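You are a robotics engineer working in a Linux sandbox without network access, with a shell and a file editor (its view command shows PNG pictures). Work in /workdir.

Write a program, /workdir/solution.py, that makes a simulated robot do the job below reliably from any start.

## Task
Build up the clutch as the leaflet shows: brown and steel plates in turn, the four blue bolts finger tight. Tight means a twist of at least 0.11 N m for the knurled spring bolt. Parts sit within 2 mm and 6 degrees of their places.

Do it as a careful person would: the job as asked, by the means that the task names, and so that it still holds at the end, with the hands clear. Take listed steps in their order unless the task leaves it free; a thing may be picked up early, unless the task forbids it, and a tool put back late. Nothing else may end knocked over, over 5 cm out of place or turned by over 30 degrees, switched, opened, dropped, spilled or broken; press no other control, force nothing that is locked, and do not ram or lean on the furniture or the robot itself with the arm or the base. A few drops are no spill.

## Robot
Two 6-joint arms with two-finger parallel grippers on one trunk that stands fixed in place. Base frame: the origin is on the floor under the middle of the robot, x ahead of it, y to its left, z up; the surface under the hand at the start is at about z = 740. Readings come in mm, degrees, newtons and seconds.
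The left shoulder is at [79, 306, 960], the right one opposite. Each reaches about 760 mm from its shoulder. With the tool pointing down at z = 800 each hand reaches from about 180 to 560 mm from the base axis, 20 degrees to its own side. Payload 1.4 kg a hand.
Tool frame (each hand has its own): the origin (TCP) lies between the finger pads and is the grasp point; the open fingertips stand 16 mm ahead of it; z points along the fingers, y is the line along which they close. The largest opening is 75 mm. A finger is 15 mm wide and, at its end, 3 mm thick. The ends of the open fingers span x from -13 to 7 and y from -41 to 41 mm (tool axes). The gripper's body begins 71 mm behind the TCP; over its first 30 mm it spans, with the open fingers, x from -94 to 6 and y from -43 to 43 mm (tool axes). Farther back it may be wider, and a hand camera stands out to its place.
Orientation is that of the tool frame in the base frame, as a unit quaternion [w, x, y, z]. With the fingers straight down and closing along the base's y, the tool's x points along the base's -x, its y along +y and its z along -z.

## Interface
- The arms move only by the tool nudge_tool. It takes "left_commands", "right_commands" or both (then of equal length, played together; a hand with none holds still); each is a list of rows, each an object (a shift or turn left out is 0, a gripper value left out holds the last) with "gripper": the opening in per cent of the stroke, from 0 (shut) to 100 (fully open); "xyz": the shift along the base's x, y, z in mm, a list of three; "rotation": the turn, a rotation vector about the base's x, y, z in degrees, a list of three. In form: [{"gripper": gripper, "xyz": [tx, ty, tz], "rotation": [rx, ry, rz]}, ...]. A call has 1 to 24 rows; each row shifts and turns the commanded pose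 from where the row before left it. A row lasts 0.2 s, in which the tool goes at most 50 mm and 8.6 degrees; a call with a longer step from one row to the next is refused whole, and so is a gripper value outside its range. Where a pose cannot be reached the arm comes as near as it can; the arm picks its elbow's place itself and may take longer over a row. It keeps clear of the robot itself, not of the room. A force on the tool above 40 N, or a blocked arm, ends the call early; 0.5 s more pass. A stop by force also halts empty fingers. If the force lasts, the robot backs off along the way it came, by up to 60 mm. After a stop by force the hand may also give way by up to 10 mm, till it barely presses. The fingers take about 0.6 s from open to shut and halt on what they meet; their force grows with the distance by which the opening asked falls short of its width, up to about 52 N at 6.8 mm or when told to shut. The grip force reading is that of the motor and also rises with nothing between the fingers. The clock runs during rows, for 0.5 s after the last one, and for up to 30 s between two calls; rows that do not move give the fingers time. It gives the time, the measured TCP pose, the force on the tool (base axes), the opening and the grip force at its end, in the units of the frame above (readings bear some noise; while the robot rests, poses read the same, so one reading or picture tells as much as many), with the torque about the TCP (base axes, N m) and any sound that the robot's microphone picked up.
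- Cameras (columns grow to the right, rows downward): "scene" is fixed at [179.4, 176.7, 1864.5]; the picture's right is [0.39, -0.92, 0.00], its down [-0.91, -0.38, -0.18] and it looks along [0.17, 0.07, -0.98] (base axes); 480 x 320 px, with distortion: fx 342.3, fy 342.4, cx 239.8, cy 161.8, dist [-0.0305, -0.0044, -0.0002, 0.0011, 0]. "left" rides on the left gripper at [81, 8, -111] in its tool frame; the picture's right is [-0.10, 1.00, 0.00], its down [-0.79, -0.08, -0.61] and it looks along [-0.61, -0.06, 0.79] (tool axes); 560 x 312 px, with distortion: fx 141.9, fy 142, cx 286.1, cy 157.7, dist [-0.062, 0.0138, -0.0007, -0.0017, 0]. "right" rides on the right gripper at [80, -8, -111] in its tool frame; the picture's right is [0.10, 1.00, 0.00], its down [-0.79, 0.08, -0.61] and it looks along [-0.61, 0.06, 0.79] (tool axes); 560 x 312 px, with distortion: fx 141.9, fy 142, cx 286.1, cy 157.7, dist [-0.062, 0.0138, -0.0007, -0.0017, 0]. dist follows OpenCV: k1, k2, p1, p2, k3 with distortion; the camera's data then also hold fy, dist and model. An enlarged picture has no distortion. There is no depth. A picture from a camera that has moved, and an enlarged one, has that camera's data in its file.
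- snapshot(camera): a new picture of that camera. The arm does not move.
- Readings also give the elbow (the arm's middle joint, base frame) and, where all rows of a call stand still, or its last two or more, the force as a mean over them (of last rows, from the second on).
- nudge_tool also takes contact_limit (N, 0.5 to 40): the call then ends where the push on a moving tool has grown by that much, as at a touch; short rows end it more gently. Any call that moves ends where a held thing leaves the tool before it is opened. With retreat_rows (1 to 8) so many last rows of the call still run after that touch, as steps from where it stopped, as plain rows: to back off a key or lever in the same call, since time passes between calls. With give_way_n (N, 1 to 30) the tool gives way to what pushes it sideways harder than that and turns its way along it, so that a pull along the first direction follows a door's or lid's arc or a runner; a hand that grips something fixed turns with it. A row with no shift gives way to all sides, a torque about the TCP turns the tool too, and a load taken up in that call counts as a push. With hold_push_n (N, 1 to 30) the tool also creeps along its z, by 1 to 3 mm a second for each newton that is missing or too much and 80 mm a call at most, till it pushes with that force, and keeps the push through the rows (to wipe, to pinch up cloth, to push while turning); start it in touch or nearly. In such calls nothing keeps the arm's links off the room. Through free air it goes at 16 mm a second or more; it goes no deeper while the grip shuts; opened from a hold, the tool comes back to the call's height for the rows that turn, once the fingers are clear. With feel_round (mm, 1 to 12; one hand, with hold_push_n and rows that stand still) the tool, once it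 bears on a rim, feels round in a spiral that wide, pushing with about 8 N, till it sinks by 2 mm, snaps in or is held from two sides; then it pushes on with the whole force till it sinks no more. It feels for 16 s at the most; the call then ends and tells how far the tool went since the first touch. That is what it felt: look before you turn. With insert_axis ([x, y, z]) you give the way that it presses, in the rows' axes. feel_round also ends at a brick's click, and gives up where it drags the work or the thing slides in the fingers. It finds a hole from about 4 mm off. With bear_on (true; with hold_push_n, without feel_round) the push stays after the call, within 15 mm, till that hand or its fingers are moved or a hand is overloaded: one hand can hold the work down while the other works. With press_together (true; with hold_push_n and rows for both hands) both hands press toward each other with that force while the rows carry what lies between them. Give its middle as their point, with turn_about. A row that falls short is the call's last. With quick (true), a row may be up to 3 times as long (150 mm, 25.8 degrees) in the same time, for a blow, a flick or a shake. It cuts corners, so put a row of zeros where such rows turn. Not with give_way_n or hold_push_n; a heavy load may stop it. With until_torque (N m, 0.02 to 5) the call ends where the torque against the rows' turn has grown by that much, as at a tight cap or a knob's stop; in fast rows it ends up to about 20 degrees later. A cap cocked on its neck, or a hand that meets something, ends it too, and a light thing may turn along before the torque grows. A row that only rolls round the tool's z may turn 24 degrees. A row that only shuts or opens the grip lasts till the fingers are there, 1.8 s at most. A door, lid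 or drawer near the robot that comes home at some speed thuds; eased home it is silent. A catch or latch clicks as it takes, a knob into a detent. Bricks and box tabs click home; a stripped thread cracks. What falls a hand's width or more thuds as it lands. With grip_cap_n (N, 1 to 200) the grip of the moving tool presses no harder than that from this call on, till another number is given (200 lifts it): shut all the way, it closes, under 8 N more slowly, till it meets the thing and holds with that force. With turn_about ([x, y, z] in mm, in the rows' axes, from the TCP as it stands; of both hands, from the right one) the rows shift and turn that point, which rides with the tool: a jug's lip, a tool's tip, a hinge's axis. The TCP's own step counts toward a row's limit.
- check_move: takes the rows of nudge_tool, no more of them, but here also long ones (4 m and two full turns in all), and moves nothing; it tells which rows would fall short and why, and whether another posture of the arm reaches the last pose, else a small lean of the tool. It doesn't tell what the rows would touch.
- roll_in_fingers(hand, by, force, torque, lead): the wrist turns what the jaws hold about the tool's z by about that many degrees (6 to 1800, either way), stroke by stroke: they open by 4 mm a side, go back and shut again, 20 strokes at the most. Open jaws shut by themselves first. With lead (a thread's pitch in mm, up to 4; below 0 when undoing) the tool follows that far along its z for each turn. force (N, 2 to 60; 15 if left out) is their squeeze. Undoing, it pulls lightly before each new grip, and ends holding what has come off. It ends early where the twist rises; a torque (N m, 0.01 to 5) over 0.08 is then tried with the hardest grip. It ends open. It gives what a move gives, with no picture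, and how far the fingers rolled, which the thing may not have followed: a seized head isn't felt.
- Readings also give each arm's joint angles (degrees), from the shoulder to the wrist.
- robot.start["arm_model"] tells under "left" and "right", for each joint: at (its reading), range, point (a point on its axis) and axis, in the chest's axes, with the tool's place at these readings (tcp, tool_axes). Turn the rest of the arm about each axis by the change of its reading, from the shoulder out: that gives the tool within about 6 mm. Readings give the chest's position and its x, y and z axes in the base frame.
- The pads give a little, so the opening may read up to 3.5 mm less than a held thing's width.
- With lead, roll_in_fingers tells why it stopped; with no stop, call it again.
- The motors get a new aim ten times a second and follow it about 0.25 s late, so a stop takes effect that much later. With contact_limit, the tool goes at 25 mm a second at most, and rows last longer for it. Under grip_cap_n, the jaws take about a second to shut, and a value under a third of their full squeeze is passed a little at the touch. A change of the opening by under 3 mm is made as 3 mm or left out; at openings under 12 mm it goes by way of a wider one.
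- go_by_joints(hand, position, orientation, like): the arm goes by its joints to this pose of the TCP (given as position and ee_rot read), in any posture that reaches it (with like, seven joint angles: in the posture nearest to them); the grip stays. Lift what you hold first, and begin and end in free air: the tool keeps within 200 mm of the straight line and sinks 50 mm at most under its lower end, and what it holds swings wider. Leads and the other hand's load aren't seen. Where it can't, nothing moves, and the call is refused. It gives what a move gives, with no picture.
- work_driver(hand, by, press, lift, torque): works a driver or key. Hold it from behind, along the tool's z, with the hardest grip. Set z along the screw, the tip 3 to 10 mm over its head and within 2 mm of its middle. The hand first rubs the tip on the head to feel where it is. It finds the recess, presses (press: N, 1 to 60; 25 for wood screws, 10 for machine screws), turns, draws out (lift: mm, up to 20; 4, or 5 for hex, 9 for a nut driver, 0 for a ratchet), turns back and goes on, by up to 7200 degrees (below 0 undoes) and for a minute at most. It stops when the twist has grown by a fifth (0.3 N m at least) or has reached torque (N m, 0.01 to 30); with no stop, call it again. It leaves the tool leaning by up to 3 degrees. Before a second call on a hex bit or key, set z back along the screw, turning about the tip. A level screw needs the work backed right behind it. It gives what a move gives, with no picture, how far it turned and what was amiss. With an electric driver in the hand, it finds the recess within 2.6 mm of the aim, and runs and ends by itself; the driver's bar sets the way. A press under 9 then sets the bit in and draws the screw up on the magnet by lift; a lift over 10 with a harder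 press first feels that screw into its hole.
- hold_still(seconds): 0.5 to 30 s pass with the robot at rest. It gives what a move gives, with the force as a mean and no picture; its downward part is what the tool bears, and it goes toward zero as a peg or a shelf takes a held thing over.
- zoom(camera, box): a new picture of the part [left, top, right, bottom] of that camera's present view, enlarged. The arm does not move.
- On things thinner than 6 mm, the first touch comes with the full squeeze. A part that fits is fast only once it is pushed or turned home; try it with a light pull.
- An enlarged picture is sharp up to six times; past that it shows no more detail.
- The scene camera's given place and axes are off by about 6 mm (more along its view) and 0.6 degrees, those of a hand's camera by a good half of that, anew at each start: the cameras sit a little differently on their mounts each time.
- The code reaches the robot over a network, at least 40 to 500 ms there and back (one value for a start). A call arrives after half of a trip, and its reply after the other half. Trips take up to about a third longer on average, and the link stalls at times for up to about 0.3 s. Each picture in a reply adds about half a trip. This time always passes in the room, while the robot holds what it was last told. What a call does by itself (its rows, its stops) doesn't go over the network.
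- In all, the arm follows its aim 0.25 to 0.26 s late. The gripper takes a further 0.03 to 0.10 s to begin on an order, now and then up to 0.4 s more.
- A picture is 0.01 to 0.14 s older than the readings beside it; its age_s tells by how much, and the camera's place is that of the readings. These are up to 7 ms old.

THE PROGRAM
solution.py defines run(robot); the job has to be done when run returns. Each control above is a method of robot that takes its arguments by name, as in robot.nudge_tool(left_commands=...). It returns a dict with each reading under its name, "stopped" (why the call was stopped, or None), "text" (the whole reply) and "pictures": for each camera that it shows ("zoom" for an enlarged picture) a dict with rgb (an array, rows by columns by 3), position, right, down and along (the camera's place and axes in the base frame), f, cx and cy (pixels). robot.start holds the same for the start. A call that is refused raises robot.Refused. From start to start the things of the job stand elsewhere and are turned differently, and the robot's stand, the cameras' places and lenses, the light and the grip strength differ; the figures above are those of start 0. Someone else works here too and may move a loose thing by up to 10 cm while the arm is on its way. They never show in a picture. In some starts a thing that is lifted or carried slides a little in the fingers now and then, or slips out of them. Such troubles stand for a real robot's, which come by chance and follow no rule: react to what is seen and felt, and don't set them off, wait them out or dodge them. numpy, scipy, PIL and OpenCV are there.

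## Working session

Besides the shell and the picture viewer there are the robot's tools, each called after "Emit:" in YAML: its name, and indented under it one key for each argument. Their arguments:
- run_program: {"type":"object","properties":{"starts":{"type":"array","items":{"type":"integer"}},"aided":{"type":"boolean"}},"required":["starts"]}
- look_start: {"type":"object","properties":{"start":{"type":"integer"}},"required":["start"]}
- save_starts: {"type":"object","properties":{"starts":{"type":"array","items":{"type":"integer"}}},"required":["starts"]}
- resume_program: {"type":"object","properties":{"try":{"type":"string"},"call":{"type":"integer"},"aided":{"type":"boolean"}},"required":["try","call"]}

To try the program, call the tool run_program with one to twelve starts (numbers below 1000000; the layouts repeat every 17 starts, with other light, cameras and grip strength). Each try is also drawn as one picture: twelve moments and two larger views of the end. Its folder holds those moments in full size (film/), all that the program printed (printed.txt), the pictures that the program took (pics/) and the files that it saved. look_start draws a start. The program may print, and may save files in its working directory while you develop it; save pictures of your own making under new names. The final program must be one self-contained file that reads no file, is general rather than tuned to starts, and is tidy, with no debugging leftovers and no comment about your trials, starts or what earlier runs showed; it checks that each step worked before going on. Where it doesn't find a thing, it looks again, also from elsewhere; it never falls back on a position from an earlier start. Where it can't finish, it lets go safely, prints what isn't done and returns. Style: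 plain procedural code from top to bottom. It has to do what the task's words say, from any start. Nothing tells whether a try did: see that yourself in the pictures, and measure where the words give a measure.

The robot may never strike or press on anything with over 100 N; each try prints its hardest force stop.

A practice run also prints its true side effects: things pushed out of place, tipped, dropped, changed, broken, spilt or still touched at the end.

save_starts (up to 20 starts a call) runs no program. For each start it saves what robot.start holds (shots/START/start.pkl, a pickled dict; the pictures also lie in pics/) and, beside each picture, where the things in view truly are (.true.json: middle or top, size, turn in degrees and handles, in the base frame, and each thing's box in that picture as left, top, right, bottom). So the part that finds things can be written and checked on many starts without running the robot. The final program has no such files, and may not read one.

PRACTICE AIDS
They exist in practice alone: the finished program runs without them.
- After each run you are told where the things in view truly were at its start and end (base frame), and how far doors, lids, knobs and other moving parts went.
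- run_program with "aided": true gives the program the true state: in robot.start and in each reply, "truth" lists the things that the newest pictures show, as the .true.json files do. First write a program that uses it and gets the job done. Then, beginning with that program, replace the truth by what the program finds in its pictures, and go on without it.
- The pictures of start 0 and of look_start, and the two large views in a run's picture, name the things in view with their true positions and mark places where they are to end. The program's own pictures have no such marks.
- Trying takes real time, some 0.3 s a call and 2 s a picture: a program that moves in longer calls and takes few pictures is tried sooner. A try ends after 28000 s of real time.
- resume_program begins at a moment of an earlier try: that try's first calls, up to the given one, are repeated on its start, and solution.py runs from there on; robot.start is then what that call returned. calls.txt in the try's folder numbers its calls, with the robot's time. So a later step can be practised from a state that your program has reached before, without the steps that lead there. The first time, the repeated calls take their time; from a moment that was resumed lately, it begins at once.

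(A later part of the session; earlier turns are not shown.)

```bash
cd /workdir; cat src/h_handle.py
```

```text
# ---------------------------------------------------------------- choosing a grip
# A site is where a part is taken or set: the part's pose there, the things round it, and how wide the fingers open.

CAMERA_BODY = np.array([89.0, 0.0, -122.0])
CAMERA_LENS = np.array([81.0, 0.0, -111.0])
TRUNK_FRONT = 195.0
OUT_OF_REACH = 500.0


def grasp_pose(part, heading, lean, side=1):
    """The tool's pose in the part's frame, with the middle of the pads' level chord on the part."""
    R = tool_rotation(heading, lean)
    outward, up = R.T @ polar(1, heading), R[2]
    corner = np.array([FINGER_FRONT, 0, FINGER_END])
    back = np.c_[[FINGER_FRONT] + FINGER_BACK[::-1], np.zeros(6), [FINGER_END] + FINGER_DEPTHS[::-1]] - corner
    rise = part["touch"] - part["tip"]
    middle = (np.interp(rise, back @ up, back @ outward) - rise * np.tan(np.radians(lean))) / 2
    return frame(polar(side * part["offset"], heading + 90, part["tip"]) - R @ (corner + middle * outward), R)


def solid_points(T, solids):
    """Points on a thing's tubes."""
    points = [polar(outer, a, z) + [*centre, 0] for centre, _, outer, low, high in solids
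              for a in np.arange(0, 360, max(5, 170 / outer)) for z in np.arange(high, low, -6)]
    return apply(T, np.reshape(points, (-1, 3)))


def obstacles_round(bot, hand, pose, things=()):
    """Points on the basket, the green tray's rim and the given things, apart from what stands at the pose."""
    shift = bot["shift"][hand]
    points = [solid_points(shift @ T, bot["solids"] + KINDS["basket"]["solids"][:1]) for T in bot["places"]["basket"]]
    points += [apply(shift @ T, tray_outline(67, 107, 12, 12, ANY, np.zeros(3))[:, :3]) for T in bot["places"]["green tray"]]
    points += [solid_points(T, KINDS[name]["solids"]) for name, T in things if np.linalg.norm((T - pose)[:2, 3]) > 8]
    points = np.vstack(points + [np.zeros((0, 3))])
    return points[np.linalg.norm(points - pose[:3, 3], axis=1) < 190]


def reach_cost(hand, T):
    """How awkward a tool pose is, counting the lift from it."""
    if abs(wrap(heading_of(T) - bearing_of(T[:3, 3], shoulder(hand)))) > 95:
        return np.inf
    if min(joint_margin(hand, T), joint_margin(hand, raised(T, max(30.0, CARRY_HEIGHT + 25 - T[2, 3])))) < 4:
        return np.inf
    q = inverse(hand, T)
    return 0.5 * abs(q[5]) + abs(q[4] - 90) + 10 * max(0.0, TRUNK_FRONT - apply(T, CAMERA_BODY)[0]) + 4 * max(0.0, 70 - q[2])


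def site_cost(hand, T, site):
    """How awkward a tool pose is at a site, with how near the fingers and the camera come to other things."""
    cost = reach_cost(hand, T)
    if cost > OUT_OF_REACH or apply(inv(site["shift"]) @ T, CAMERA_BODY)[2] < TABLE + 35:
        return np.inf
    points = apply(inv(T), site["obstacles"])
    clearance = np.linalg.norm(points - CAMERA_BODY, axis=1).min(initial=99) - 18
    points = points[in_fingers(points, site["opening"], 5)]
    cost += sum(more for margin, more in ((0.5, 150), (2, 40), (3.5, 20), (5, 10)) if clearance < margin or in_fingers(points, site["opening"], margin).any())
    for pose, solids in site["screens"]:
        cost += 120 * behind_solids(apply(inv(pose), site["marks"]), apply(inv(pose) @ T, CAMERA_LENS), solids).mean()
    return cost + 8 * max(0.0, abs(wrap(heading_of(inv(site["shift"]) @ T), 180)) - 25) if site["rails"] else cost


def turn_costs(hand, site, grasp, step):
    return {turn: site_cost(hand, site["pose"] @ flat(0, 0, 0, turn) @ grasp, site) for turn in range(0, 360, step)}


def source_site(bot, hand, part, pose, things=()):
    """Plates lie on rails that run away from the robot, so the fingers have to close across them."""
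    screens = [(T, KINDS[name]["solids"]) for name, T in things if 8 < np.linalg.norm((T - pose)[:2, 3]) < 130 and name in SMALL_PARTS]
    return {"pose": pose, "obstacles": obstacles_round(bot, hand, pose, things), "opening": part["width"] + part["gap"],
            "rails": part["offset"] > 0, "shift": bot["shift"][hand], "screens": screens, "marks": part_outline(part, pose, 2)}


def target_site(bot, hand, part, target):
    pose = bot["shift"][hand] @ target["place"] @ flat(0, 0, -max(0, target["need"]) - target["extra"])
    obstacles = np.zeros((0, 3)) if part["offset"] else obstacles_round(bot, hand, pose)
    return {"pose": pose, "obstacles": obstacles, "opening": part["width"] + 3, "rails": target["rails"], "shift": bot["shift"][hand], "screens": []}


def plan_grasp(hand, part, source, target):
    """The easiest grip with which the hand can take the part at one site and set it at another, or None."""
    first, step = part["headings"]
    plans = []
    for lean in range(8, 53, 4):
        for side in (1, -1) if part["offset"] else (1,):
            taking, setting = [turn_costs(hand, site, grasp_pose(part, first, lean, side), step) for site in (source, target)]
            for turn, cost in taking.items():
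                cost += min(setting[other % 360] for other in range(turn, turn + 360, part["period"] or step))
                plans.append((cost + lean, lean, side, first + turn))
    cost, lean, side, heading = min(plans)
    if cost > OUT_OF_REACH:
        return None
    return {"cost": cost, "lean": lean, "grasp": grasp_pose(part, heading, lean, side), "pivot": polar(side * part["offset"], heading + 90, part["touch"])}


# ---------------------------------------------------------------- steering by pictures
# A sighting is the tool's goal as the newest picture shows it, the way up from there, and the point of the tool that counts.

def miss_of(bot, hand, seen):
    """How far the hand is from a sighted goal: sideways (a vector), above it, and turned."""
    here = bot["pose"][hand]
    miss = apply(here, seen["point"]) - apply(seen["goal"], seen["point"])
    above = float(miss @ seen["up"])
    return miss - above * seen["up"], above, float(np.linalg.norm(difference(here, seen["goal"])[1]))


def way_again(bot, hand, seen, height, clear):
    """Legs that rise to `clear` over the goal and come down to `height` over it.  Small misses are partly chance,
    so they are only partly made up for."""
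    here, up = bot["pose"][hand], seen["up"]
    aside, above, turn = miss_of(bot, hand, seen)
    R = seen["goal"][:3, :3] if turn > 1.2 else here[:3, :3]
    point = apply(here, seen["point"])
    for miss in (aside, (above - height) * up):
        point = point - miss * np.clip(0.4 + np.linalg.norm(miss) / 6, 0.55, 1.0)
    legs = [(raised(here, clear - above, up), 12)] if clear - above > 2 else []
    return legs + way_down(hand, frame(point - R @ seen["point"], R), max(clear - height, 13.0), up)


def steer(bot, hand, sight, height, clear, tolerance, heights, angle=2.0):
    """Comes down again and again till a picture shows the hand at `height` over the goal.  Gives that sighting."""
    pressed = 0.0
    for attempt in range(12):
        seen = sight()
        aside, above, turn = miss_of(bot, hand, seen)
        say('   steer', height, 'aside', rot(2, -heading_of(seen['goal'])) @ aside, 'above', above, 'turn', turn, 'pressed', pressed)
        slack = 1 + 0.15 * max(0, attempt - 3)
        if np.linalg.norm(aside) < tolerance * slack and heights[0] * slack < above - height < heights[1] * slack and turn < angle * slack:
            return seen
        if pressed > 6 and above - height < 12:
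            raise RuntimeError("the hand comes down on something")
        far = np.linalg.norm(aside) > 6 or turn > 5
        legs = way_again(bot, hand, seen, max(height, clear) if far else height, clear)
        move(bot, hand, legs)
        short = (bot["pose"][hand] - legs[-1][0])[:3, 3] @ seen["up"]
        pressed = pressed + min(short, 4.0) if short > 1.5 else 0.0
    raise RuntimeError("the hand doesn't settle at its goal")


# ---------------------------------------------------------------- picking

def part_outline(part, pose, extra=0.0):
    return outline(pose, part["radius"] + extra, part["low"] - extra / 2, part["top"] + extra / 2)


def play_in_fingers(part, pose, pivot):
    """Information matrix of a gripped part's pose: it mostly pivots between the pads or slides along its axis."""
    pads = inv(pose) @ frame(apply(pose, pivot))
    moves = np.array([log6(pads @ exp6(0.01 * unit) @ inv(pads)) / 0.01 for unit in np.eye(6)]).T
    loose = part["loose"]
    spread = moves @ np.diag(np.array([loose, 0.3, loose, 3 * loose, part["pitch"], 3 * loose]) ** 2) @ moves.T
    return np.linalg.inv(spread + np.diag([0, 0, 0.7 ** 2, 0, 0, 2.0 ** 2]))


def check_held(bot, hand, view=None):
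    """Finds how the held part sits in the fingers."""
    held, tool = bot["held"][hand], bot["pose"][hand]
    shape, guess = held["part"]["bare"], tool @ held["pose"]
    view = view or look(bot, hand, part_outline(held["part"], guess, 5))
    view = {**view, "hidden": covering(bot, hand, with_held=False)}
    starts = [guess] + [T for _, T in shifted_poses(view, visible(view, shape, guess), guess, 25)]
    pose, share = max([refit(view, shape, T, held["play"], tool @ held["taken"], (9, 6)) for T in starts], key=lambda fit: fit[1])
    draw(view, shape, pose, share, held["name"])
    if share > held["part"]["sure"] - 0.32:
        held["pose"] = inv(tool) @ pose
    say('   held', share, log6(inv(held['taken']) @ held['pose']), bot['opening'][hand])


def landmark_for(bot, place):
    """The basket or the green tray, whichever stands nearer to a place."""
    names = [name for name in ("basket", "green tray") if bot["places"][name]]
    return min(names, key=lambda name: np.linalg.norm((bot["places"][name][0] - place)[:2, 3]))


def look_round(bot, hand, name, place):
    """From over a noted place: the part's pose, the things round it, and whether the picture told how the table lies."""
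    small = name in SMALL_PARTS
    level = bool(see_landmark(bot, hand, "green tray", 30)) if small else False
    guess = bot["shift"][hand] @ place
    view = look(bot, hand, part_outline(KINDS[name], guess, 50 if small else 40))
    things = find(bot, hand, view, SMALL_PARTS if small else [name], spots_round(place[:2, 3], 56 if small else 48), name)
    poses = sorted([T for other, T in things if other == name], key=lambda T: np.linalg.norm((T - guess)[:2, 3]))
    if not poses:
        forget(bot, name, place)
        bot["mistaken"].append((name, place))
        raise RuntimeError(f"the {name} is not where it was seen")
    say('found', name, log6(inv(guess) @ poses[0]), len(things), level)
    farther = [(other, bot["shift"][hand] @ T) for other in SMALL_PARTS for T in bot["places"][other]]
    things += [(other, T) for other, T in farther if all(np.linalg.norm((T - seen)[:2, 3]) > 14 for _, seen in things + [(name, guess)])]
    return poses[0], [(other, T) for other, T in things if T is not poses[0]], level


def pick(bot, hand, name, place, target):
    """Takes the part at a place with a grip that suits the target, and lifts it."""
    part = KINDS[name]
    clear = part["top"] - part["tip"] + 5
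    if name in SMALL_PARTS:
        bot["shift"][hand] = bot["last shift"].get((hand, "green tray"), bot["shift"][hand])
    pose, level = bot["shift"][hand] @ place, False
    things = [(other, bot["shift"][hand] @ T) for other in SMALL_PARTS for T in bot["places"][other]]
    for turn in range(3):
        plan = plan_grasp(hand, part, source_site(bot, hand, part, pose, things), target_site(bot, hand, part, target))
        if plan is None:
            note(bot, name, inv(bot["shift"][hand]) @ pose)
            raise RuntimeError(f"the {name} is out of the {hand} hand's reach")
        say('plan', hand, name, plan['lean'], heading_of(pose @ plan['grasp']), plan['cost'])
        hover = raised(pose @ plan["grasp"], clear + 40)
        if turn == 2 or (turn == 1 and np.linalg.norm(difference(bot["pose"][hand], hover)[1]) < 15):
            break
        travel(bot, hand, hover, part["width"] + part["gap"])
        pose, things, level = look_round(bot, hand, name, inv(bot["shift"][hand]) @ pose)
    upright = bot["shift"][hand][:3, :3] if level else pose[:3, :3]
    if np.linalg.norm((bot["pose"][hand] - hover)[:2, 3]) > 12:
        travel(bot, hand, hover)
    move(bot, hand, way_down(hand, raised(pose @ plan["grasp"], clear + 3), 13))

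    def sight():
        nonlocal pose
        view = {**look(bot, hand, part_outline(part, pose, 7)), "hidden": covering(bot, hand, others=things)}
        expected = frame(pose[:3, 3], upright @ rot(2, yaw_of(frame(R=upright.T) @ pose)))
        tilt = 0.15 if level and name == "bolt" else 0.6 if level else 1.5
        pose, share = search(view, part["shape"], pose, (5, 5, 5, tilt, tilt, 3), 7, enough=0.9, expected=expected)
        draw(view, part["shape"], pose, share, name)
        say('   part', share, log6(inv(expected) @ pose))
        if share < 0.4:
            raise RuntimeError(f"the {name} is lost from sight")
        return {"goal": pose @ plan["grasp"], "up": pose[:3, 2], "point": [0, 0, FINGER_END]}

    seen = steer(bot, hand, sight, 0.0, clear, 1.6, (-1.5, 1.2))
    taken, source = inv(bot["pose"][hand]) @ pose, inv(bot["shift"][hand]) @ pose
    send(bot, hand, [grip_row(0)], grip_cap_n=200)
    say('grip', bot['opening'][hand], bot['reply'][hand + '_finger_force'], log6(plan['grasp'] @ taken))
    if not -5 < bot["opening"][hand] - part["width"] < 2:
        send(bot, hand, [grip_row(part["width"] + part["gap"])])
        raise RuntimeError(f"the fingers missed the {name}")
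    forget(bot, name, source)
    taken = frame([0, -apply(taken, plan["pivot"])[1], 0]) @ taken
    bot["held"][hand] = {"name": name, "part": part, "pose": taken, "taken": taken, "play": play_in_fingers(part, taken, plan["pivot"]),
                         "source": flat(*source[:2, 3], TABLE + part["rest"], yaw_of(source))}
    lift(bot, hand, 40, seen["up"])
    check_held(bot, hand)


# ---------------------------------------------------------------- setting parts down
# A target is the place where a part first meets its guide or its ground, the landmark to steer by, and how far to go on.

def basket_target(bot, part, spot):
    return {"place": locate(bot, "basket") @ flat(*spot, part["mouth"]), "landmark": "basket", "need": part["need"], "extra": part["extra"],
            "tolerance": part["tolerance"], "rails": False}


def table_target(bot, part, place):
    return {"place": place, "landmark": landmark_for(bot, place), "need": -5.0, "extra": 3.5, "tolerance": 3.5, "rails": part["offset"] > 0}


def see_target(bot, hand, target, radius=7):
    held = bot["held"][hand]
    near = np.linalg.norm((bot["places"][target["landmark"]][0] - target["place"])[:2, 3]) < 60
    more = part_outline(held["part"], bot["pose"][hand] @ held["pose"], 3) if near else np.zeros((0, 3))
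    view = see_landmark(bot, hand, target["landmark"], radius, more) or see_landmark(bot, hand, target["landmark"], radius + 35, more)
    if view is None:
        raise RuntimeError(f"the {target['landmark']} is lost from sight")
    return view if near else None


def aim_at(bot, hand, target, offset=0.0):
    """The sighting that has the held part at the target, `offset` farther from the hand."""
    held, place = bot["held"][hand], bot["shift"][hand] @ target["place"]
    goal = place @ flat(0, 0, 0, held["turn"]) @ inv(held["pose"])
    return {"goal": frame(polar(offset, heading_of(goal))) @ goal, "up": place[:3, 2], "point": apply(held["pose"], [0, 0, held["part"]["low"]])}


def lower_in(bot, hand, target):
    """Lowers the held part step by step from where it hovers.  Tells whether it went in, and where the hand was last sent."""
    seen, need = aim_at(bot, hand, target), target["need"]
    sent, aimed = bot["pose"][hand], miss_of(bot, hand, seen)[1]
    step = aimed + np.clip(need + 3, 0, 2.5)
    while True:
        lower = raised(sent, -step, seen["up"])
        move(bot, hand, [(lower, 2.5)], origin=sent)
        sent, aimed = lower, aimed - step
        see_target(bot, hand, target)
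        aside, above, turn = miss_of(bot, hand, aim_at(bot, hand, target))
        say('   lower', aimed, 'aside', rot(2, -heading_of(seen['goal'])) @ aside, 'above', above, 'turn', turn, bot['reply'][hand + '_wrist_force'])
        if above < -need or above - aimed > (3.5 if above > -1 else 7.0):
            return above < -need, sent
        step = np.clip(need + aimed + 1, 3, max(3, 3 - aimed))


def bring(bot, hand, target):
    """Brings the held part into its guide.  A picture tells distance worst, so new tries go a little nearer or farther.
    Gives where the hand was last sent."""
    held = bot["held"][hand]
    part = held["part"]
    bot["shift"][hand] = bot["last shift"].get((hand, target["landmark"]), bot["shift"][hand])
    costs = turn_costs(hand, target_site(bot, hand, part, target), inv(held["pose"]), part["period"] or 5)
    held["turn"] = min(costs, key=costs.get)
    over = max(0, TABLE + POST_TOP - target["place"][2, 3] - part["low"]) + 25
    say('bring', hand, held['name'], held['turn'], costs[held['turn']], inverse(hand, aim_at(bot, hand, target)['goal']))
    travel(bot, hand, raised(aim_at(bot, hand, target)["goal"], over))
    see_target(bot, hand, target, 30)
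    check_held(bot, hand)
    goal = aim_at(bot, hand, target)["goal"]
    move(bot, hand, [(raised(goal, over - 5), 12)] + way_down(hand, raised(goal, 12), 13))
    for offset in (-0.2, -0.9, 0.7, 0.0, -1.7, 1.5, -0.5, 0.5, -2.5, 2.3):
        def sight():
            check_held(bot, hand, see_target(bot, hand, target))
            return aim_at(bot, hand, target, offset)

        seen = steer(bot, hand, sight, 3.5, 12.0, target["tolerance"], (-2.5, 2.5), 1.5)
        again = way_again(bot, hand, seen, 3.5, 12.0)
        entered, sent = lower_in(bot, hand, target)
        if entered:
            return sent
        move(bot, hand, again, origin=sent)
    raise RuntimeError(f"the {held['name']} doesn't go in")


def set_part(bot, hand, target):
    """Sets the held part at the target, lets go and lifts the hand off it."""
    part = bot["held"][hand]["part"]
    sent = bring(bot, hand, target)
    up = bot["shift"][hand][:3, 2]
    if target["extra"]:
        lower = raised(sent, -target["extra"], up)
        move(bot, hand, [(lower, 2.5)], origin=sent)
        sent = lower
    bot["held"][hand] = None
    send(bot, hand, [grip_row(part["width"] + 3), STILL])
    lift(bot, hand, 55, up, sent)


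def set_down(bot, hand, place):
    name = bot["held"][hand]["name"]
    set_part(bot, hand, table_target(bot, KINDS[name], place))
    note(bot, name, place)


def relay(bot, name, place):
    """The other hand brings a part that lies too far to the rails from which the first steel plate came."""
    part = KINDS[name]
    if bot["rails"] is None:
        raise RuntimeError(f"there is no free place within reach for the {name}")
    on_rails = part["radius"] > 30
    free = flat(bot["rails"][0] - (0 if part["offset"] else 20), bot["rails"][1], TABLE + (11 if on_rails else 4), 0 if part["offset"] else 45)
    park(bot, BUILDER)
    pick(bot, HELPER, name, place, table_target(bot, part, free))
    set_down(bot, HELPER, free)
    park(bot, HELPER)
    return free
```

```bash
cd /workdir; cat src/ha_seat.py src/i_bolts.py src/j_main.py src/z_dev.py; cat /tmp/t3.py /tmp/t1.py /tmp/ed.py
```

```text
# ---------------------------------------------------------------- checking that a part sits

def tipped(direction, angle):
    """A turn that raises the side toward `direction`."""
    return exp6(np.r_[0, 0, 0, polar(angle, direction - 90)])


def see_seat(bot, name, spot, height):
    """A picture of the basket from the builder's hand, and the part's seat in it."""
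    part, basket = KINDS[name], locate(bot, "basket")
    view = see_basket(bot, 12, outline(bot["shift"][BUILDER] @ basket, 40, height, height + part["top"] + 12))
    return view, bot["shift"][BUILDER] @ basket @ flat(*spot, height)


def sits(view, name, seat):
    """Whether the picture shows the part level on its seat."""
    part = KINDS[name]
    fits = [refit(view, part["bare"], seat @ flat(0, 0, 0, yaw), (0.7, 0.7, 1, 1, 1, 2), first=(5, 4)) for yaw in ((0,) if part["period"] else part["yaws"])]
    pose, share = max(fits, key=lambda fit: fit[1])
    off = inv(seat) @ pose
    draw(view, part["bare"], pose, share, name)
    say('SEAT', name, share, log6(off))
    return share > part["sure"] - 0.12 and abs(off[2, 3]) < 1.7 and tilt_of(off) < 2.5 and right_metal(view, part, pose)


def hang_of(view, name, seat):
    """The pose, in its seat's frame, of a part that hangs on its guide; None if the picture shows no such part."""
    part = KINDS[name]
    room = max(8.0, part["mouth"] + 2 - (seat[2, 3] - TABLE))
    steepest = 12 if part["radius"] > 30 else 36 if part["top"] < 5 else 9
    guesses = [seat @ flat(0, 0, lift) @ tipped(direction, angle) for lift in np.linspace(2, room, int(room / 5) + 2)
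               for angle in np.linspace(0, steepest, 4) for direction in range(0, 360 if angle else 1, 45)]
    found = [pair for T in guesses for pair in shifted_poses(view, visible(view, part["bare"], T), T, 12, 1)]
    fits = [refit(view, part["bare"], T, (2, 2, 4, 5, 5, 3), first=(9, 6, 5)) for _, T in sorted(found, key=lambda pair: -pair[0])[:12]]
    pose, share = max(fits, key=lambda fit: fit[1], default=(seat, 0.0))
    draw(view, part["bare"], pose, share, name)
    say('HANG', name, share, log6(inv(seat) @ pose))
    return inv(seat) @ pose if share > part["sure"] - 0.15 and right_metal(view, part, pose) else None


def press_home(bot, name, spot, height, hang):
    """Presses with the shut fingertips on the high side of a part that hangs."""
    part, hand = KINDS[name], BUILDER
    seat = locate(bot, "basket") @ flat(*spot, height)
    high = bearing_of(-hang[:3, 2])
    tips = {"tip": 0.0, "touch": 0.05, "offset": 0.0}
    _, inner, outer, _, top = max(part["solids"], key=lambda solid: solid[2])
    radius = 0.0 if outer < 5 else max(outer - 7, (inner + outer) / 2 + 0.5, 0.8 * outer)
    options = []
    for aside in range(-180, 180, 15):
        point = apply(hang, hang[:3, :3].T @ polar(radius, high + aside) + [0, 0, top])
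        pose = bot["shift"][hand] @ seat @ flat(*point[:2], max(top, point[2] - 8))
        site = {"pose": pose, "obstacles": obstacles_round(bot, hand, pose), "opening": 0.0, "rails": False, "shift": bot["shift"][hand], "screens": []}
        lower = radius * np.sin(np.radians(tilt_of(hang))) * (1 - np.cos(np.radians(aside)))
        for lean in range(8, 53, 8) if lower < 0.3 * radius * np.sin(np.radians(tilt_of(hang))) + 0.5 else ():
            options += [(cost + lean + 40 * lower, lean, turn, tuple(point)) for turn, cost in turn_costs(hand, site, grasp_pose(tips, 0, lean), 15).items()]
    cost, lean, turn, point = min(options)
    say('tamp', cost, lean, turn, np.array(point), high, tilt_of(hang))
    if cost > OUT_OF_REACH:
        raise RuntimeError(f"the {name} hangs out of reach")
    touch = seat @ frame(point) @ grasp_pose(tips, turn, lean)
    over = max(12.0, POST_TOP + 4 - height - point[2])
    travel(bot, hand, raised(bot["shift"][hand] @ touch, over + 15), 0)

    def sight():
        see_seat(bot, name, spot, height)
        return {"goal": bot["shift"][hand] @ touch, "up": bot["shift"][hand][:3, 2], "point": [FINGER_FRONT, 0, FINGER_END]}

    seen = steer(bot, hand, sight, 4.0, over, 1.4, (-2.5, 2.5))
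    sent, depth = bot["pose"][hand], -miss_of(bot, hand, seen)[1]
    while depth < min(point[2] - top + 5, 20) and (bot["pose"][hand] - sent)[2, 3] < 7:
        lower = raised(sent, -4, seen["up"])
        move(bot, hand, [(lower, 2)], origin=sent)
        sent, depth = lower, depth + 4
        say('   press', depth, (bot["pose"][hand] - sent)[:3, 3], bot['reply'][hand + '_wrist_force'])
    lift(bot, hand, 60, seen["up"], sent)


def settle(bot, name, spot, height):
    """Sees to it that the part that was let go sits.  Tells whether it does."""
    for attempt in range(5):
        view, seat = see_seat(bot, name, spot, height)
        if sits(view, name, seat):
            return True
        hang = hang_of(view, name, seat)
        if hang is None or (abs(hang[2, 3]) < 1.7 and tilt_of(hang) < 2.5):
            watch_from(bot, BUILDER, seat[:2, 3] + [(0, 0), (0, 90), (0, -90)][attempt % 3], 60)
        else:
            press_home(bot, name, spot, height, hang)
    return False


# ---------------------------------------------------------------- turning the bolts
# A stroke is a list of tool poses round a post, for fingertips at the level of the post's foot.

BOSS_TOP = 69.0
LEAST_TWIST = 0.11
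LIGHT_GRIP, FIRM_GRIP = 14, 40


def bolt_height(bot, post, guesses):
    """The height of the bolt's head over the table, from a picture; None if it isn't seen in the post."""
    view = see_basket(bot, 12, outline(bot["shift"][BUILDER] @ post, 12, BOLT_TIGHT, max(guesses) + 14))
    axis = bot["shift"][BUILDER] @ post
    view["hidden"] = covering(bot, BUILDER, with_held=False)
    pose, share = max([refit(view, bolt_shape, axis @ flat(0, 0, guess), (0.25, 0.25, 3, 0.3, 0.3, 1), first=(6, 5)) for guess in guesses],
                      key=lambda fit: fit[1])
    off = (inv(axis) @ pose)[:3, 3]
    draw(view, bolt_shape, pose, share, 'bolt')
    say('   bolt', share, off)
    return off[2] if share > 0.5 and np.hypot(*off[:2]) < 2.5 and BOLT_TIGHT - 2 < off[2] < 81 else None


def plan_stroke(bot, post):
    """The longest easy clockwise stroke round the post, and its angle."""
    grip = {"tip": 0.0, "touch": 3.5, "offset": 0.0}
    axis = bot["shift"][BUILDER] @ post
    toward = bearing_of(axis[:3, 3], shoulder(BUILDER)) - yaw_of(axis)
    options = []
    for lean in range(12, 57, 4):
        ends = []
        for way in (1, -1):
            for swing in range(0, 76, 4):
                T = axis @ flat(0, 0, 80) @ grasp_pose(grip, toward + way * swing, lean)
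                if joint_margin(BUILDER, T) < 7 or inverse(BUILDER, T)[2] < 47 or apply(T, CAMERA_BODY)[0] < TRUNK_FRONT:
                    break
            ends.append(swing - 4)
        options.append((sum(ends) - 1.3 * lean, lean, ends))
    _, lean, (before, after) = max(options)
    if before + after < 20:
        raise RuntimeError("the bolt is out of reach")
    say('stroke', lean, before, after)
    headings = np.linspace(toward + before, toward - after, int(np.ceil((before + after) / 34)) + 1)
    return [post @ grasp_pose(grip, heading, lean) for heading in headings], before + after


def stroke_sighting(bot, pose, height):
    return {"goal": bot["shift"][BUILDER] @ raised(pose, height), "up": bot["shift"][BUILDER][:3, 2], "point": [0, 0, FINGER_END]}


def learn_stroke(bot, stroke, height, opening):
    """Swings the empty hand over the bolt.  Gives where it has to be sent for each pose of the stroke, and where it is sent now."""
    def sight(pose=stroke[0]):
        see_basket(bot, 20)
        return stroke_sighting(bot, pose, height)

    travel(bot, BUILDER, stroke_sighting(bot, stroke[0], height)["goal"], opening)
    path = [steer(bot, BUILDER, sight, 0.0, 13.0, 3.0, (-2.0, 3.0), 3.0)["goal"]]
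    sent = bot["pose"][BUILDER]
    for before, pose in zip(stroke, stroke[1:]):
        goal = path[-1] @ inv(before) @ pose
        move(bot, BUILDER, [(goal, 12)], origin=sent)
        sent = goal
        shift, turn = difference(bot["pose"][BUILDER], sight(pose)["goal"])
        say('   learn', shift, turn)
        path.append(frame(goal[:3, 3] + shift, exp6(np.r_[0, 0, 0, turn])[:3, :3] @ goal[:3, :3]))
    return path, sent


def twist_on(bot, post):
    """The torque with which the bolt bears against the hand, about the post, with the joints' friction in it."""
    axis, reply = bot["shift"][BUILDER] @ post, bot["reply"]
    lever = (bot["pose"][BUILDER] - axis)[:3, 3] / 1000
    return float((np.array(reply[BUILDER + "_moment"]) + np.cross(lever, reply[BUILDER + "_wrist_force"])) @ axis[:3, 2])


def swing(bot, sent, poses, grip):
    """Grips the bolt and turns the hand through the poses.  The fingers may slide round the head.  Gives where the hand is sent now."""
    rows = [grip_row(0)] + rows_through(sent, [(T, 12) for T in poses]) + [STILL] * 3
    stopped = play(bot, BUILDER, rows, grip_cap_n=grip)
    if stopped and "left the tool" not in stopped:
        raise RuntimeError(f"the {BUILDER} arm stopped: {stopped}")
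    return bot["pose"][BUILDER] if stopped else poses[-1]


def swing_back(bot, sent, passed, start, width):
    """Lets go of the bolt, swings back over the poses that were passed, well over the boss, and comes down at the start."""
    rows = rows_through(sent, [(raised(T, 16), 8) for T in [sent] + passed[::-1]] + way_down(BUILDER, start, 16))
    rows[3].update(grip_row(width + 14))
    send(bot, BUILDER, [grip_row(width + 4)] + rows + [STILL])


def tighten(bot, spot, head):
    """Turns the bolt that stands in a post, stroke by stroke, till it is down and a firm grip has twice felt it tight."""
    post, width = locate(bot, "basket") @ flat(*spot, 0), KINDS["bolt"]["width"]
    stroke, angle = plan_stroke(bot, post)
    learned, sent = learn_stroke(bot, stroke, head + 19, width + 14)
    start = raised(learned[0], -16.5)
    move(bot, BUILDER, [(T, 12) for T in learned[-2:0:-1]] + way_down(BUILDER, start, 16), origin=sent)
    free, felt, doubts = [], 0, 0

    def sight():
        nonlocal head, doubts
        seen = bolt_height(bot, post, head + np.array([0, -2, 2]))
        head, doubts = (head, doubts + 1) if seen is None else ((head + seen) / 2, doubts)
        return stroke_sighting(bot, stroke[0], max(head + 2.5, BOSS_TOP + 2))

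    for count in range(int(360 * 11 / angle)):
        goal = steer(bot, BUILDER, sight, 0.0, 15.0, 3.0, (-1.8, 1.8), 4.0)["goal"]
        sent = bot["pose"][BUILDER]
        start = frame((sent + goal)[:3, 3] / 2, goal[:3, :3])
        path = [frame((goal - learned[0])[:3, 3]) @ T for T in learned[1:]]
        if head > BOLT_TIGHT + 1.5 and count < 360 * 8 / angle or not free:
            made, sent = len(path), swing(bot, sent, path, LIGHT_GRIP)
            free.append(twist_on(bot, post))
            say('  stroke', count, 'head', head, 'twist', free[-1], bot['opening'][BUILDER], bot['reply']['left_finger_force'], (bot['pose'][BUILDER] - path[-1])[:3, 3], bot['reply']['left_wrist_force'])
        else:
            for made in range(1, len(path) + 1):
                sent = swing(bot, sent, [path[made - 1]], FIRM_GRIP)
                twist = twist_on(bot, post) - np.clip(np.median(free), -0.05, 0.15)
                say('  firm', count, made, 'head', head, 'twist', twist, bot['opening'][BUILDER], bot['reply']['left_finger_force'], (bot['pose'][BUILDER] - path[made - 1])[:3, 3], np.linalg.norm(difference(bot['pose'][BUILDER], path[made - 1])[1]))
                if twist > 1.4 * LEAST_TWIST and bot["opening"][BUILDER] > width - 4 and head < BOLT_TIGHT + 1.3:
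                    felt += 1
                    break
        if bot["opening"][BUILDER] > width - 4:
            head, doubts = max(BOLT_TIGHT, head - angle / 360 * made / len(path)), max(0, doubts - 1)
        else:
            doubts += 2
        if felt == 2 or doubts > 5:
            break
        swing_back(bot, sent, path[:made - 1], start, width)
    send(bot, BUILDER, [grip_row(width + 4)])
    lift(bot, BUILDER, 50, bot["shift"][BUILDER][:3, 2], sent)
    if felt < 2:
        raise RuntimeError("the bolt doesn't get tight")


# ---------------------------------------------------------------- the job

def fetch(bot, name, target):
    """Takes the next part of this kind into the builder's hand."""
    part, place = KINDS[name], locate(bot, name)
    if name == "steel plate" and bot["rails"] is None:
        bot["rails"] = place[:2, 3]
    source = source_site(bot, BUILDER, part, bot["shift"][BUILDER] @ place)
    near = bot["rails"] is not None and np.linalg.norm(place[:2, 3] - bot["rails"]) < 40
    if not near and np.linalg.norm(place[:2, 3] - shoulder(BUILDER)[:2]) > (635 if name != "brown plate" else 700):
        place = relay(bot, name, place)
    park(bot, HELPER)
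    pick(bot, BUILDER, name, place, target)


def recover(bot):
    """After a failed attempt: lifts the hands clear."""
    for hand in SIDE:
        for _ in range(3):
            try:
                if bot["pose"][hand][2, 3] < CARRY_HEIGHT + 10:
                    lift(bot, hand, CARRY_HEIGHT + 25 - bot["pose"][hand][2, 3])
                break
            except RuntimeError as trouble:
                print(trouble)
                say('TROUBLE in recover', trouble)


def attempt_step(bot, name, spot, height, state):
    part = KINDS[name]
    target = basket_target(bot, part, spot)
    if not state["set"]:
        if bot["held"][HELPER]:
            set_down(bot, HELPER, bot["held"][HELPER]["source"])
        if not bot["held"][BUILDER]:
            fetch(bot, name, target)
        set_part(bot, BUILDER, target)
        state["set"] = True
    if name == "bolt":
        head = bolt_height(bot, locate(bot, "basket") @ flat(*spot, 0), np.arange(BOLT_TIGHT, 80, 2))
        if head is None:
            raise RuntimeError("the bolt doesn't stand in its post")
        tighten(bot, spot, head)
    if not settle(bot, name, spot, height):
        say('NOT SEATED', name)


def run(robot):
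    bot = connect(robot)
    for hand in SIDE:
        calibrate_mount(bot, hand)
    build(bot)


def build(bot):
    while bot["steps"]:
        name, spot, height = bot["steps"][0]
        state = {"set": False}
        for attempt in range(3 if name == 'bolt' else 5):
            try:
                attempt_step(bot, name, spot, height, state)
                break
            except RuntimeError as trouble:
                print(trouble)
                say('TROUBLE', name, trouble)
                if bot["fallen"]:
                    fallen_hook(bot)
                recover(bot)
                if 'to be seen' in str(trouble) and attempt: break
        else:
            say('GAVE UP', name)
            if bot['held'][BUILDER]: break
        bot["solids"] += [(spot, inner, outer, low + height, high + height) for _, inner, outer, low, high in KINDS[name]["solids"]]
        bot["steps"].pop(0)
        done_hook(bot, name, spot)
    for hand in SIDE:
        park(bot, hand)


# ---- development hooks (not part of the final program)
import time, pickle, traceback
DEV = {'n': 0, 't0': time.time(), 'calls': 0, 't': 0.0}
def say(*a):
    print('[%4d c%d]' % (DEV['t'], DEV['calls']), *[np.round(x, 2).tolist() if isinstance(x, (np.ndarray, float)) else x for x in a], file=open('log.txt', 'a'))
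def draw(view, shape, T, share, label):
    if 'im' not in view['slopes']: view['slopes']['im'] = [cv2.resize(np.clip(view['image'], 0, 255).astype(np.uint8)[:, :, ::-1], None, fx=1.5, fy=1.5, interpolation=cv2.INTER_CUBIC), 0]
    im = view['slopes']['im']; E, px, n = edges_in_view(view, T, visible(view, shape, T))
    if len(E):
        off, st = match_edges(view, px, n, E[:, 6:], 2)
        for u, o, s in zip(px, off, st):
            cv2.circle(im[0], tuple(np.round(((u + .5) * 1.5 - .5) * 8).astype(int)), 6, (0, 255, 0) if s > 0 and abs(o) < 1 else (0, 0, 255), -1, cv2.LINE_AA, 3)
    im[1] += 1
    cv2.putText(im[0], '%s %.2f' % (label, share), (4, 18 * im[1]), 0, .5, (0, 255, 255), 1)
    cv2.imwrite('v%04d.jpg' % DEV['calls'], im[0], [1, 80])
_enlarged = enlarged
def enlarged(bot, camera, low, high):
    v = _enlarged(bot, camera, low, high); h = bot['held'].get(camera); DEV['n'] += 1
    pickle.dump(dict(n=DEV['n'], call=DEV['calls'], hand=camera, camera=v['camera'], pose=bot['pose'][camera], mount=bot['mount'][camera], opening=bot['opening'].get(camera, 0), shift=bot['shift'][camera],
                     places={k: bot['places'][k] for k in ('basket', 'green tray')}, solids=bot['solids'], held=h and {k: h[k] for k in h if k != 'part'}, name=h and h['name'], step=len(STEPS) - len(bot['steps'])), open('views.pkl', 'ab'))
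    return v
class Spy:
    def __init__(self, robot): self.r = robot; self.start = robot.start; self.Refused = robot.Refused
    def __getattr__(self, k):
        f = getattr(self.r, k)
        def g(**a):
            if time.time() - DEV['t0'] > DEV.get('limit', 5400): raise TimeoutError('dev limit')
            DEV['calls'] += 1; r = f(**a); DEV['t'] = r.get('t', DEV['t'])
            if r.get('stopped'): say('STOP', r['stopped'], r.get('left_wrist_force'), r.get('right_wrist_force'))
            for l in r.get('text', '').split('\n'):
                if 'sound' in l or 'short' in l: say('TEXT', l[:200])
            return r
        return g
_connect = connect
def connect(robot): return _connect(Spy(robot))
def true_things(bot, camera='left'):
    t = bot['robot'].snapshot(camera=camera).get('truth') or []; return t['things'] if isinstance(t, dict) else t
WORD = {'pressure plate': 'red pres', 'push rod': 'rod', 'needle bearing': 'bearing', 'spring': 'clutch spring', 'brown plate': 'brown', 'steel plate': 'steel'}
def keep(bot):
    pickle.dump({k: v for k, v in bot.items() if k not in ('robot', 'reply', 'held')}, open('bot%d.pkl' % DEV['calls'], 'wb'))
def done_hook(bot, name, spot):
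    t = true_things(bot) if 'truth' in bot['robot'].start else []; b = [x for x in t if 'basket' in x['name']]
    if b:
        c = b[0]['centre']; t = [x for x in t if WORD.get(name, name) in x['name'] and np.hypot(x['centre'][0] - c[0], x['centre'][1] - c[1]) < 70]
        say('TRUE', name, c[:2], b[0]['yaw'], [(x['centre'][0] - c[0], x['centre'][1] - c[1], x['foot_top_z'], x['tilt']) for x in t])
    say('DONE', len(STEPS) - len(bot['steps']), name, 'real %d cpu %d' % (time.time() - DEV['t0'], time.process_time())); keep(bot)
def fallen_hook(bot):
    name, point = bot['fallen']; keep(bot)
    say('FALLEN', name, point, [(x['centre'], x['foot_top_z'], x['tilt']) for x in true_things(bot) if WORD.get(name, name) in x['name']]); bot['fallen'] = None
def resume(robot, path):
    bot = pickle.load(open(path, 'rb')); bot['robot'] = Spy(robot); bot['held'] = dict.fromkeys(SIDE)
    take_reading(bot, bot['robot'].hold_still(seconds=0.5)); return bot
_run = run
def run(robot):
    try: _run(robot)
    except TimeoutError: say('LIMIT')
    except Exception: say('CRASH', traceback.format_exc()); raise
def let_fall(bot, target, rng, top=1.0):
    hand = BUILDER; held = bot['held'][hand]; part = held['part']
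    bot["shift"][hand] = bot["last shift"].get((hand, 'basket'), bot["shift"][hand])
    costs = turn_costs(hand, target_site(bot, hand, part, target), inv(held["pose"]), part["period"] or 5)
    held["turn"] = min(costs, key=costs.get)
    goal = raised(aim_at(bot, hand, target)["goal"], max(0, TABLE + POST_TOP - target["place"][2, 3] - part["low"]) + 25)
    here = bot['pose'][hand]; height = CARRY_HEIGHT + FINGER_END + part["tip"] - part["low"]
    start, end = [raised(T, max(0.0, height - T[2, 3])) for T in (here, raised(goal, 12))]
    rows = rows_through(here, [(start, 36)] + cruise(hand, start, end)) + [STILL] * 3
    k = int(rng.uniform(0, top) * (len(rows) - 3))
    rows[k] = {**rows[k], **grip_row(part['width'] + 12)}
    bot['held'][hand] = None
    play(bot, hand, rows[:k + 2]); play(bot, hand, [STILL] * 5)
    return apply(inv(bot["shift"][hand]) @ bot["pose"][hand], held["pose"][:3, 3]), k, len(rows) - 3
def run(robot):
    try:
        DEV['limit'] = 1700
        bot = connect(robot); rng = np.random.default_rng(int(abs(robot.start['left_position'][0]) * 10))
        for hand in SIDE: calibrate_mount(bot, hand)
        locate(bot, 'basket')
        for name in ['push rod', 'pusher', 'needle bearing', 'spring', 'bolt', 'spring', 'bolt', 'washer', 'brown plate', 'steel plate']:
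            try:
                target = basket_target(bot, KINDS[name], MIDDLE)
                fetch(bot, name, target); source = bot['held'][BUILDER]['source']
                point, k, n = let_fall(bot, target, rng)
                lift(bot, BUILDER, 30)
                watch_from(bot, BUILDER, point[:2] * 0.7 + 0.3 * source[:2, 3])
                see_landmark(bot, BUILDER, 'basket', 45)
                spots = spots_round(point, 170); panorama(bot, BUILDER, apply(bot['shift'][BUILDER], spots))
                say('DROP', name, source[:2, 3], point, k, n)
                t = true_things(bot, 'left') + true_things(bot, 'scene')
                pickle.dump(dict(call=DEV['calls'] - 2, name=name, point=point, source=source, truth=t), open('drops.pkl', 'ab'))
            except RuntimeError as e:
                say('TROUBLE', name, e); recover(bot)
                if bot['held'][BUILDER]: bot['held'][BUILDER] = None; send(bot, BUILDER, [grip_row(50)])
        for hand in SIDE: park(bot, hand)
        panorama(bot, 'scene', spots_round(bot['places']['green tray'][0][:2, 3] + [80, 0], 300)); say('SCENE')
    except TimeoutError: say('LIMIT')
    except Exception: say('CRASH', traceback.format_exc())
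def run(robot):
    try:
        bot = resume(robot, '/workdir/runs/026_start5/bot127.pkl'); bot.update({'last shift': {}, 'mistaken': []})
        bot['steps'] = STEPS[3:]; bot['solids'] = bot['solids'][:-1]
        say(settle(bot, *bot['steps'][0])); done_hook(bot, 'steel plate', MIDDLE)
    except Exception: say('CRASH', traceback.format_exc()); raise

def sub(p,a,b,n=1):
    s=open('/workdir/src/'+p).read(); assert s.count(a)>=1,(p,a); open('/workdir/src/'+p,'w').write(s.replace(a,b) if n==0 else s.replace(a,b,n))
def between(p,a,b,new):
    s=open('/workdir/src/'+p).read(); i=s.index(a); j=s.index(b,i) if b else len(s); open('/workdir/src/'+p,'w').write(s[:i]+new+s[j:])
```

```bash
cd /workdir; ls shots | head -30; ls shots/0 shots/0/pics; python3 - <<'E'
import cv2,numpy as np,glob
ims=[]
for s in range(17):
    f=glob.glob(f'/workdir/shots/{s}/pics/*scene.png')
    if f:
        im=cv2.imread(f[0]); cv2.putText(im,str(s),(5,20),0,.7,(0,255,255),2); ims.append(im)
while len(ims)%4: ims.append(np.zeros_like(ims[0]))
cv2.imwrite('/tmp/m.png',np.vstack([np.hstack(ims[i:i+4]) for i in range(0,len(ims),4)]))
E
cat tools/replay.py; cat /tmp/d1.py /tmp/d2.py
```

```text
0
1
10
11
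12
13
14
15
16
2
3
4
5
6
7
8
9
shots/0:
pics
start.pkl

shots/0/pics:
000_left.json
000_left.png
000_left.true.json
000_right.json
000_right.png
000_right.true.json
000_scene.json
000_scene.png
000_scene.true.json
import sys,json,time; sys.path.insert(0,'/workdir/tools')
from dev import *
def load_all():
    G=load_src(*[os.path.basename(f)[:-3] for f in sorted(glob.glob('/workdir/src/[a-y]*_*.py'))]); G['say']=G['draw']=lambda *a,**k:None; return G
def views(folder):
    f=open(folder+'/views.pkl','rb'); V=[]
    while True:
        try: V.append(pickle.load(f))
        except EOFError: break
    Z=sorted(glob.glob(folder+'/pics/*_zoom.png'),key=lambda p:int(os.path.basename(p).split('_')[0]))
    L={}
    for l in open(folder+'/log.txt'):
        try: c=int(l.split('c')[1].split(']')[0])
        except: continue
        L.setdefault(c,[]).append(l.split(']',1)[1].strip())
    for v in V:
        if v['n']<=len(Z): v['file']=Z[v['n']-1]
        v['log']=L.get(v['call'],[]); v['next']=L.get(v['call']+1,[]); v['folder']=folder
    return [v for v in V if 'file' in v]
def rebuild(G,v):
    p=json.load(open(v['file'][:-3]+'json')); p['rgb']=cv2.imread(v['file'])[:,:,::-1]
    hand=v['hand']; held=v['held'] and {**v['held'],'part':G['KINDS'][v['name']]}
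    bot={'mount':{hand:v['mount']},'pose':{hand:v['pose']},'opening':{hand:v['opening']},'held':{hand:held},'solids':v['solids']}
    bot.update({'shift':{hand:v['shift']},'places':v['places']} if 'shift' in v else {'shift':{hand:np.eye(4)},'places':{'basket':[v['basket']]}})
    view={'image':G['softened'](p['rgb']),'f':p['f'],'centre':np.array([p['cx'],p['cy']]),'camera':v['camera'],'slopes':{},'hidden':G['covering'](bot,hand)}
    return bot,view,p
def show(G,view,shape,T,label='',sc=1.5,im=None):
    E,px,n=G['edges_in_view'](view,T,G['visible'](view,shape,T))
    if im is None: im=cv2.resize(np.clip(view['image'],0,255).astype(np.uint8)[:,:,::-1],None,fx=sc,fy=sc,interpolation=cv2.INTER_CUBIC)
    if len(E):
        off,st=G['match_edges'](view,px,n,E[:,6:],2)
        for u,o,s in zip(px,off,st): cv2.circle(im,tuple(np.round(((u+.5)*sc-.5)*8).astype(int)),6,(0,255,0) if s>0 and abs(o)<1 else (0,0,255),-1,cv2.LINE_AA,3)
    cv2.putText(im,label,(4,16),0,.5,(0,255,255),1); return im
def tiles_at(G,V,last):
    """panorama made of the consecutive tiles that end at call `last`, with a bot"""
    vs=[v for v in V if v['call']<=last]; out=[vs.pop()]
    P=lambda v:json.load(open(v['file'][:-3]+'json'))
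    while vs and vs[-1]['call']==out[-1]['call']-1 and not vs[-1]['log']: out.append(vs.pop())
    T=[]
    for v in out[::-1]:
        bot,view,p=rebuild(G,v); T.append({**view,'image':p['rgb']})
    size=np.array(T[0]['image'].shape[1::-1],float); f=np.median([t['f'] for t in T])
    corners=np.array([(c-t['centre'])*f/t['f'] for t in T for c in (0,size)]); centre,(w,h)=-corners.min(0),np.ptp(corners,axis=0).astype(int)
    image=np.full((h,w,3),90,np.uint8)
    for t in T:
        s=f/t['f']; cv2.warpAffine(np.ascontiguousarray(t['image'],np.uint8),np.c_[s*np.eye(2),centre-s*t['centre']],(w,h),image,cv2.INTER_LINEAR,cv2.BORDER_TRANSPARENT)
    bot['steps']=G['STEPS'][v['step']:]
    return bot,{**T[0],'image':image,'f':f,'centre':centre}
import pickle,glob,numpy as np
WORD = {'pressure plate': 'red pres', 'push rod': 'rod', 'needle bearing': 'bearing', 'spring': 'clutch spring', 'brown plate': 'brown', 'steel plate': 'steel','bolt':'bolt'}
def drops(d):
    f=open(d+'/drops.pkl','rb'); out=[]
    while True:
        try: out.append(pickle.load(f))
        except EOFError: return out
if __name__=='__main__':
  rows={}
  for d in sorted(glob.glob('/workdir/runs/032_*')):
    for x in drops(d):
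        t=[t for t in x['truth'] if WORD.get(x['name'],x['name']) in t['name'] and 'tray' not in t['name']]
        t.sort(key=lambda t:np.hypot(*(np.array(t['centre'][:2])-x['point'][:2]))-(60 if t['tilt']>3 else 0))
        if t:
            c=t[0]; rows.setdefault(x['name'],[]).append('%s:%d d%.0f z%s t%d'%(d.split('start')[1],x['call'],np.hypot(*(np.array(c['centre'][:2])-x['point'][:2])),int(c['centre'][2]-740),c['tilt']))
        else: rows.setdefault(x['name'],[]).append('%s:%d ?'%(d.split('start')[1],x['call']))
  for k,v in rows.items(): print(k,' | '.join(v))
  print(x['truth'][3])
import sys; sys.path.insert(0,'/workdir/tools'); sys.path.insert(0,'/tmp')
from replay import *
from d1 import drops
G=load_all(); ims=[]
for s in (0,2,3,5,7,9,10,13):
    d='/workdir/runs/032_start%d'%s; V=views(d)
    x=[x for x in drops(d) if x['name']=='washer'][0]
    bot,view=tiles_at(G,V,x['call'])
    b=bot['places']; mid=(b['basket'][0][:3,3]*0.35+b['green tray'][0][:3,3]*0.65)
    p=G['close_up'](view,G['apply'](bot['shift']['left'],mid),165,0.66)
    im=np.clip(p['image'],0,255).astype(np.uint8)[::-1,::-1,::-1].copy(); cv2.putText(im,str(s),(4,16),0,.6,(0,255,255),1); ims.append(im)
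grid(ims,4,'/tmp/m.png')
```

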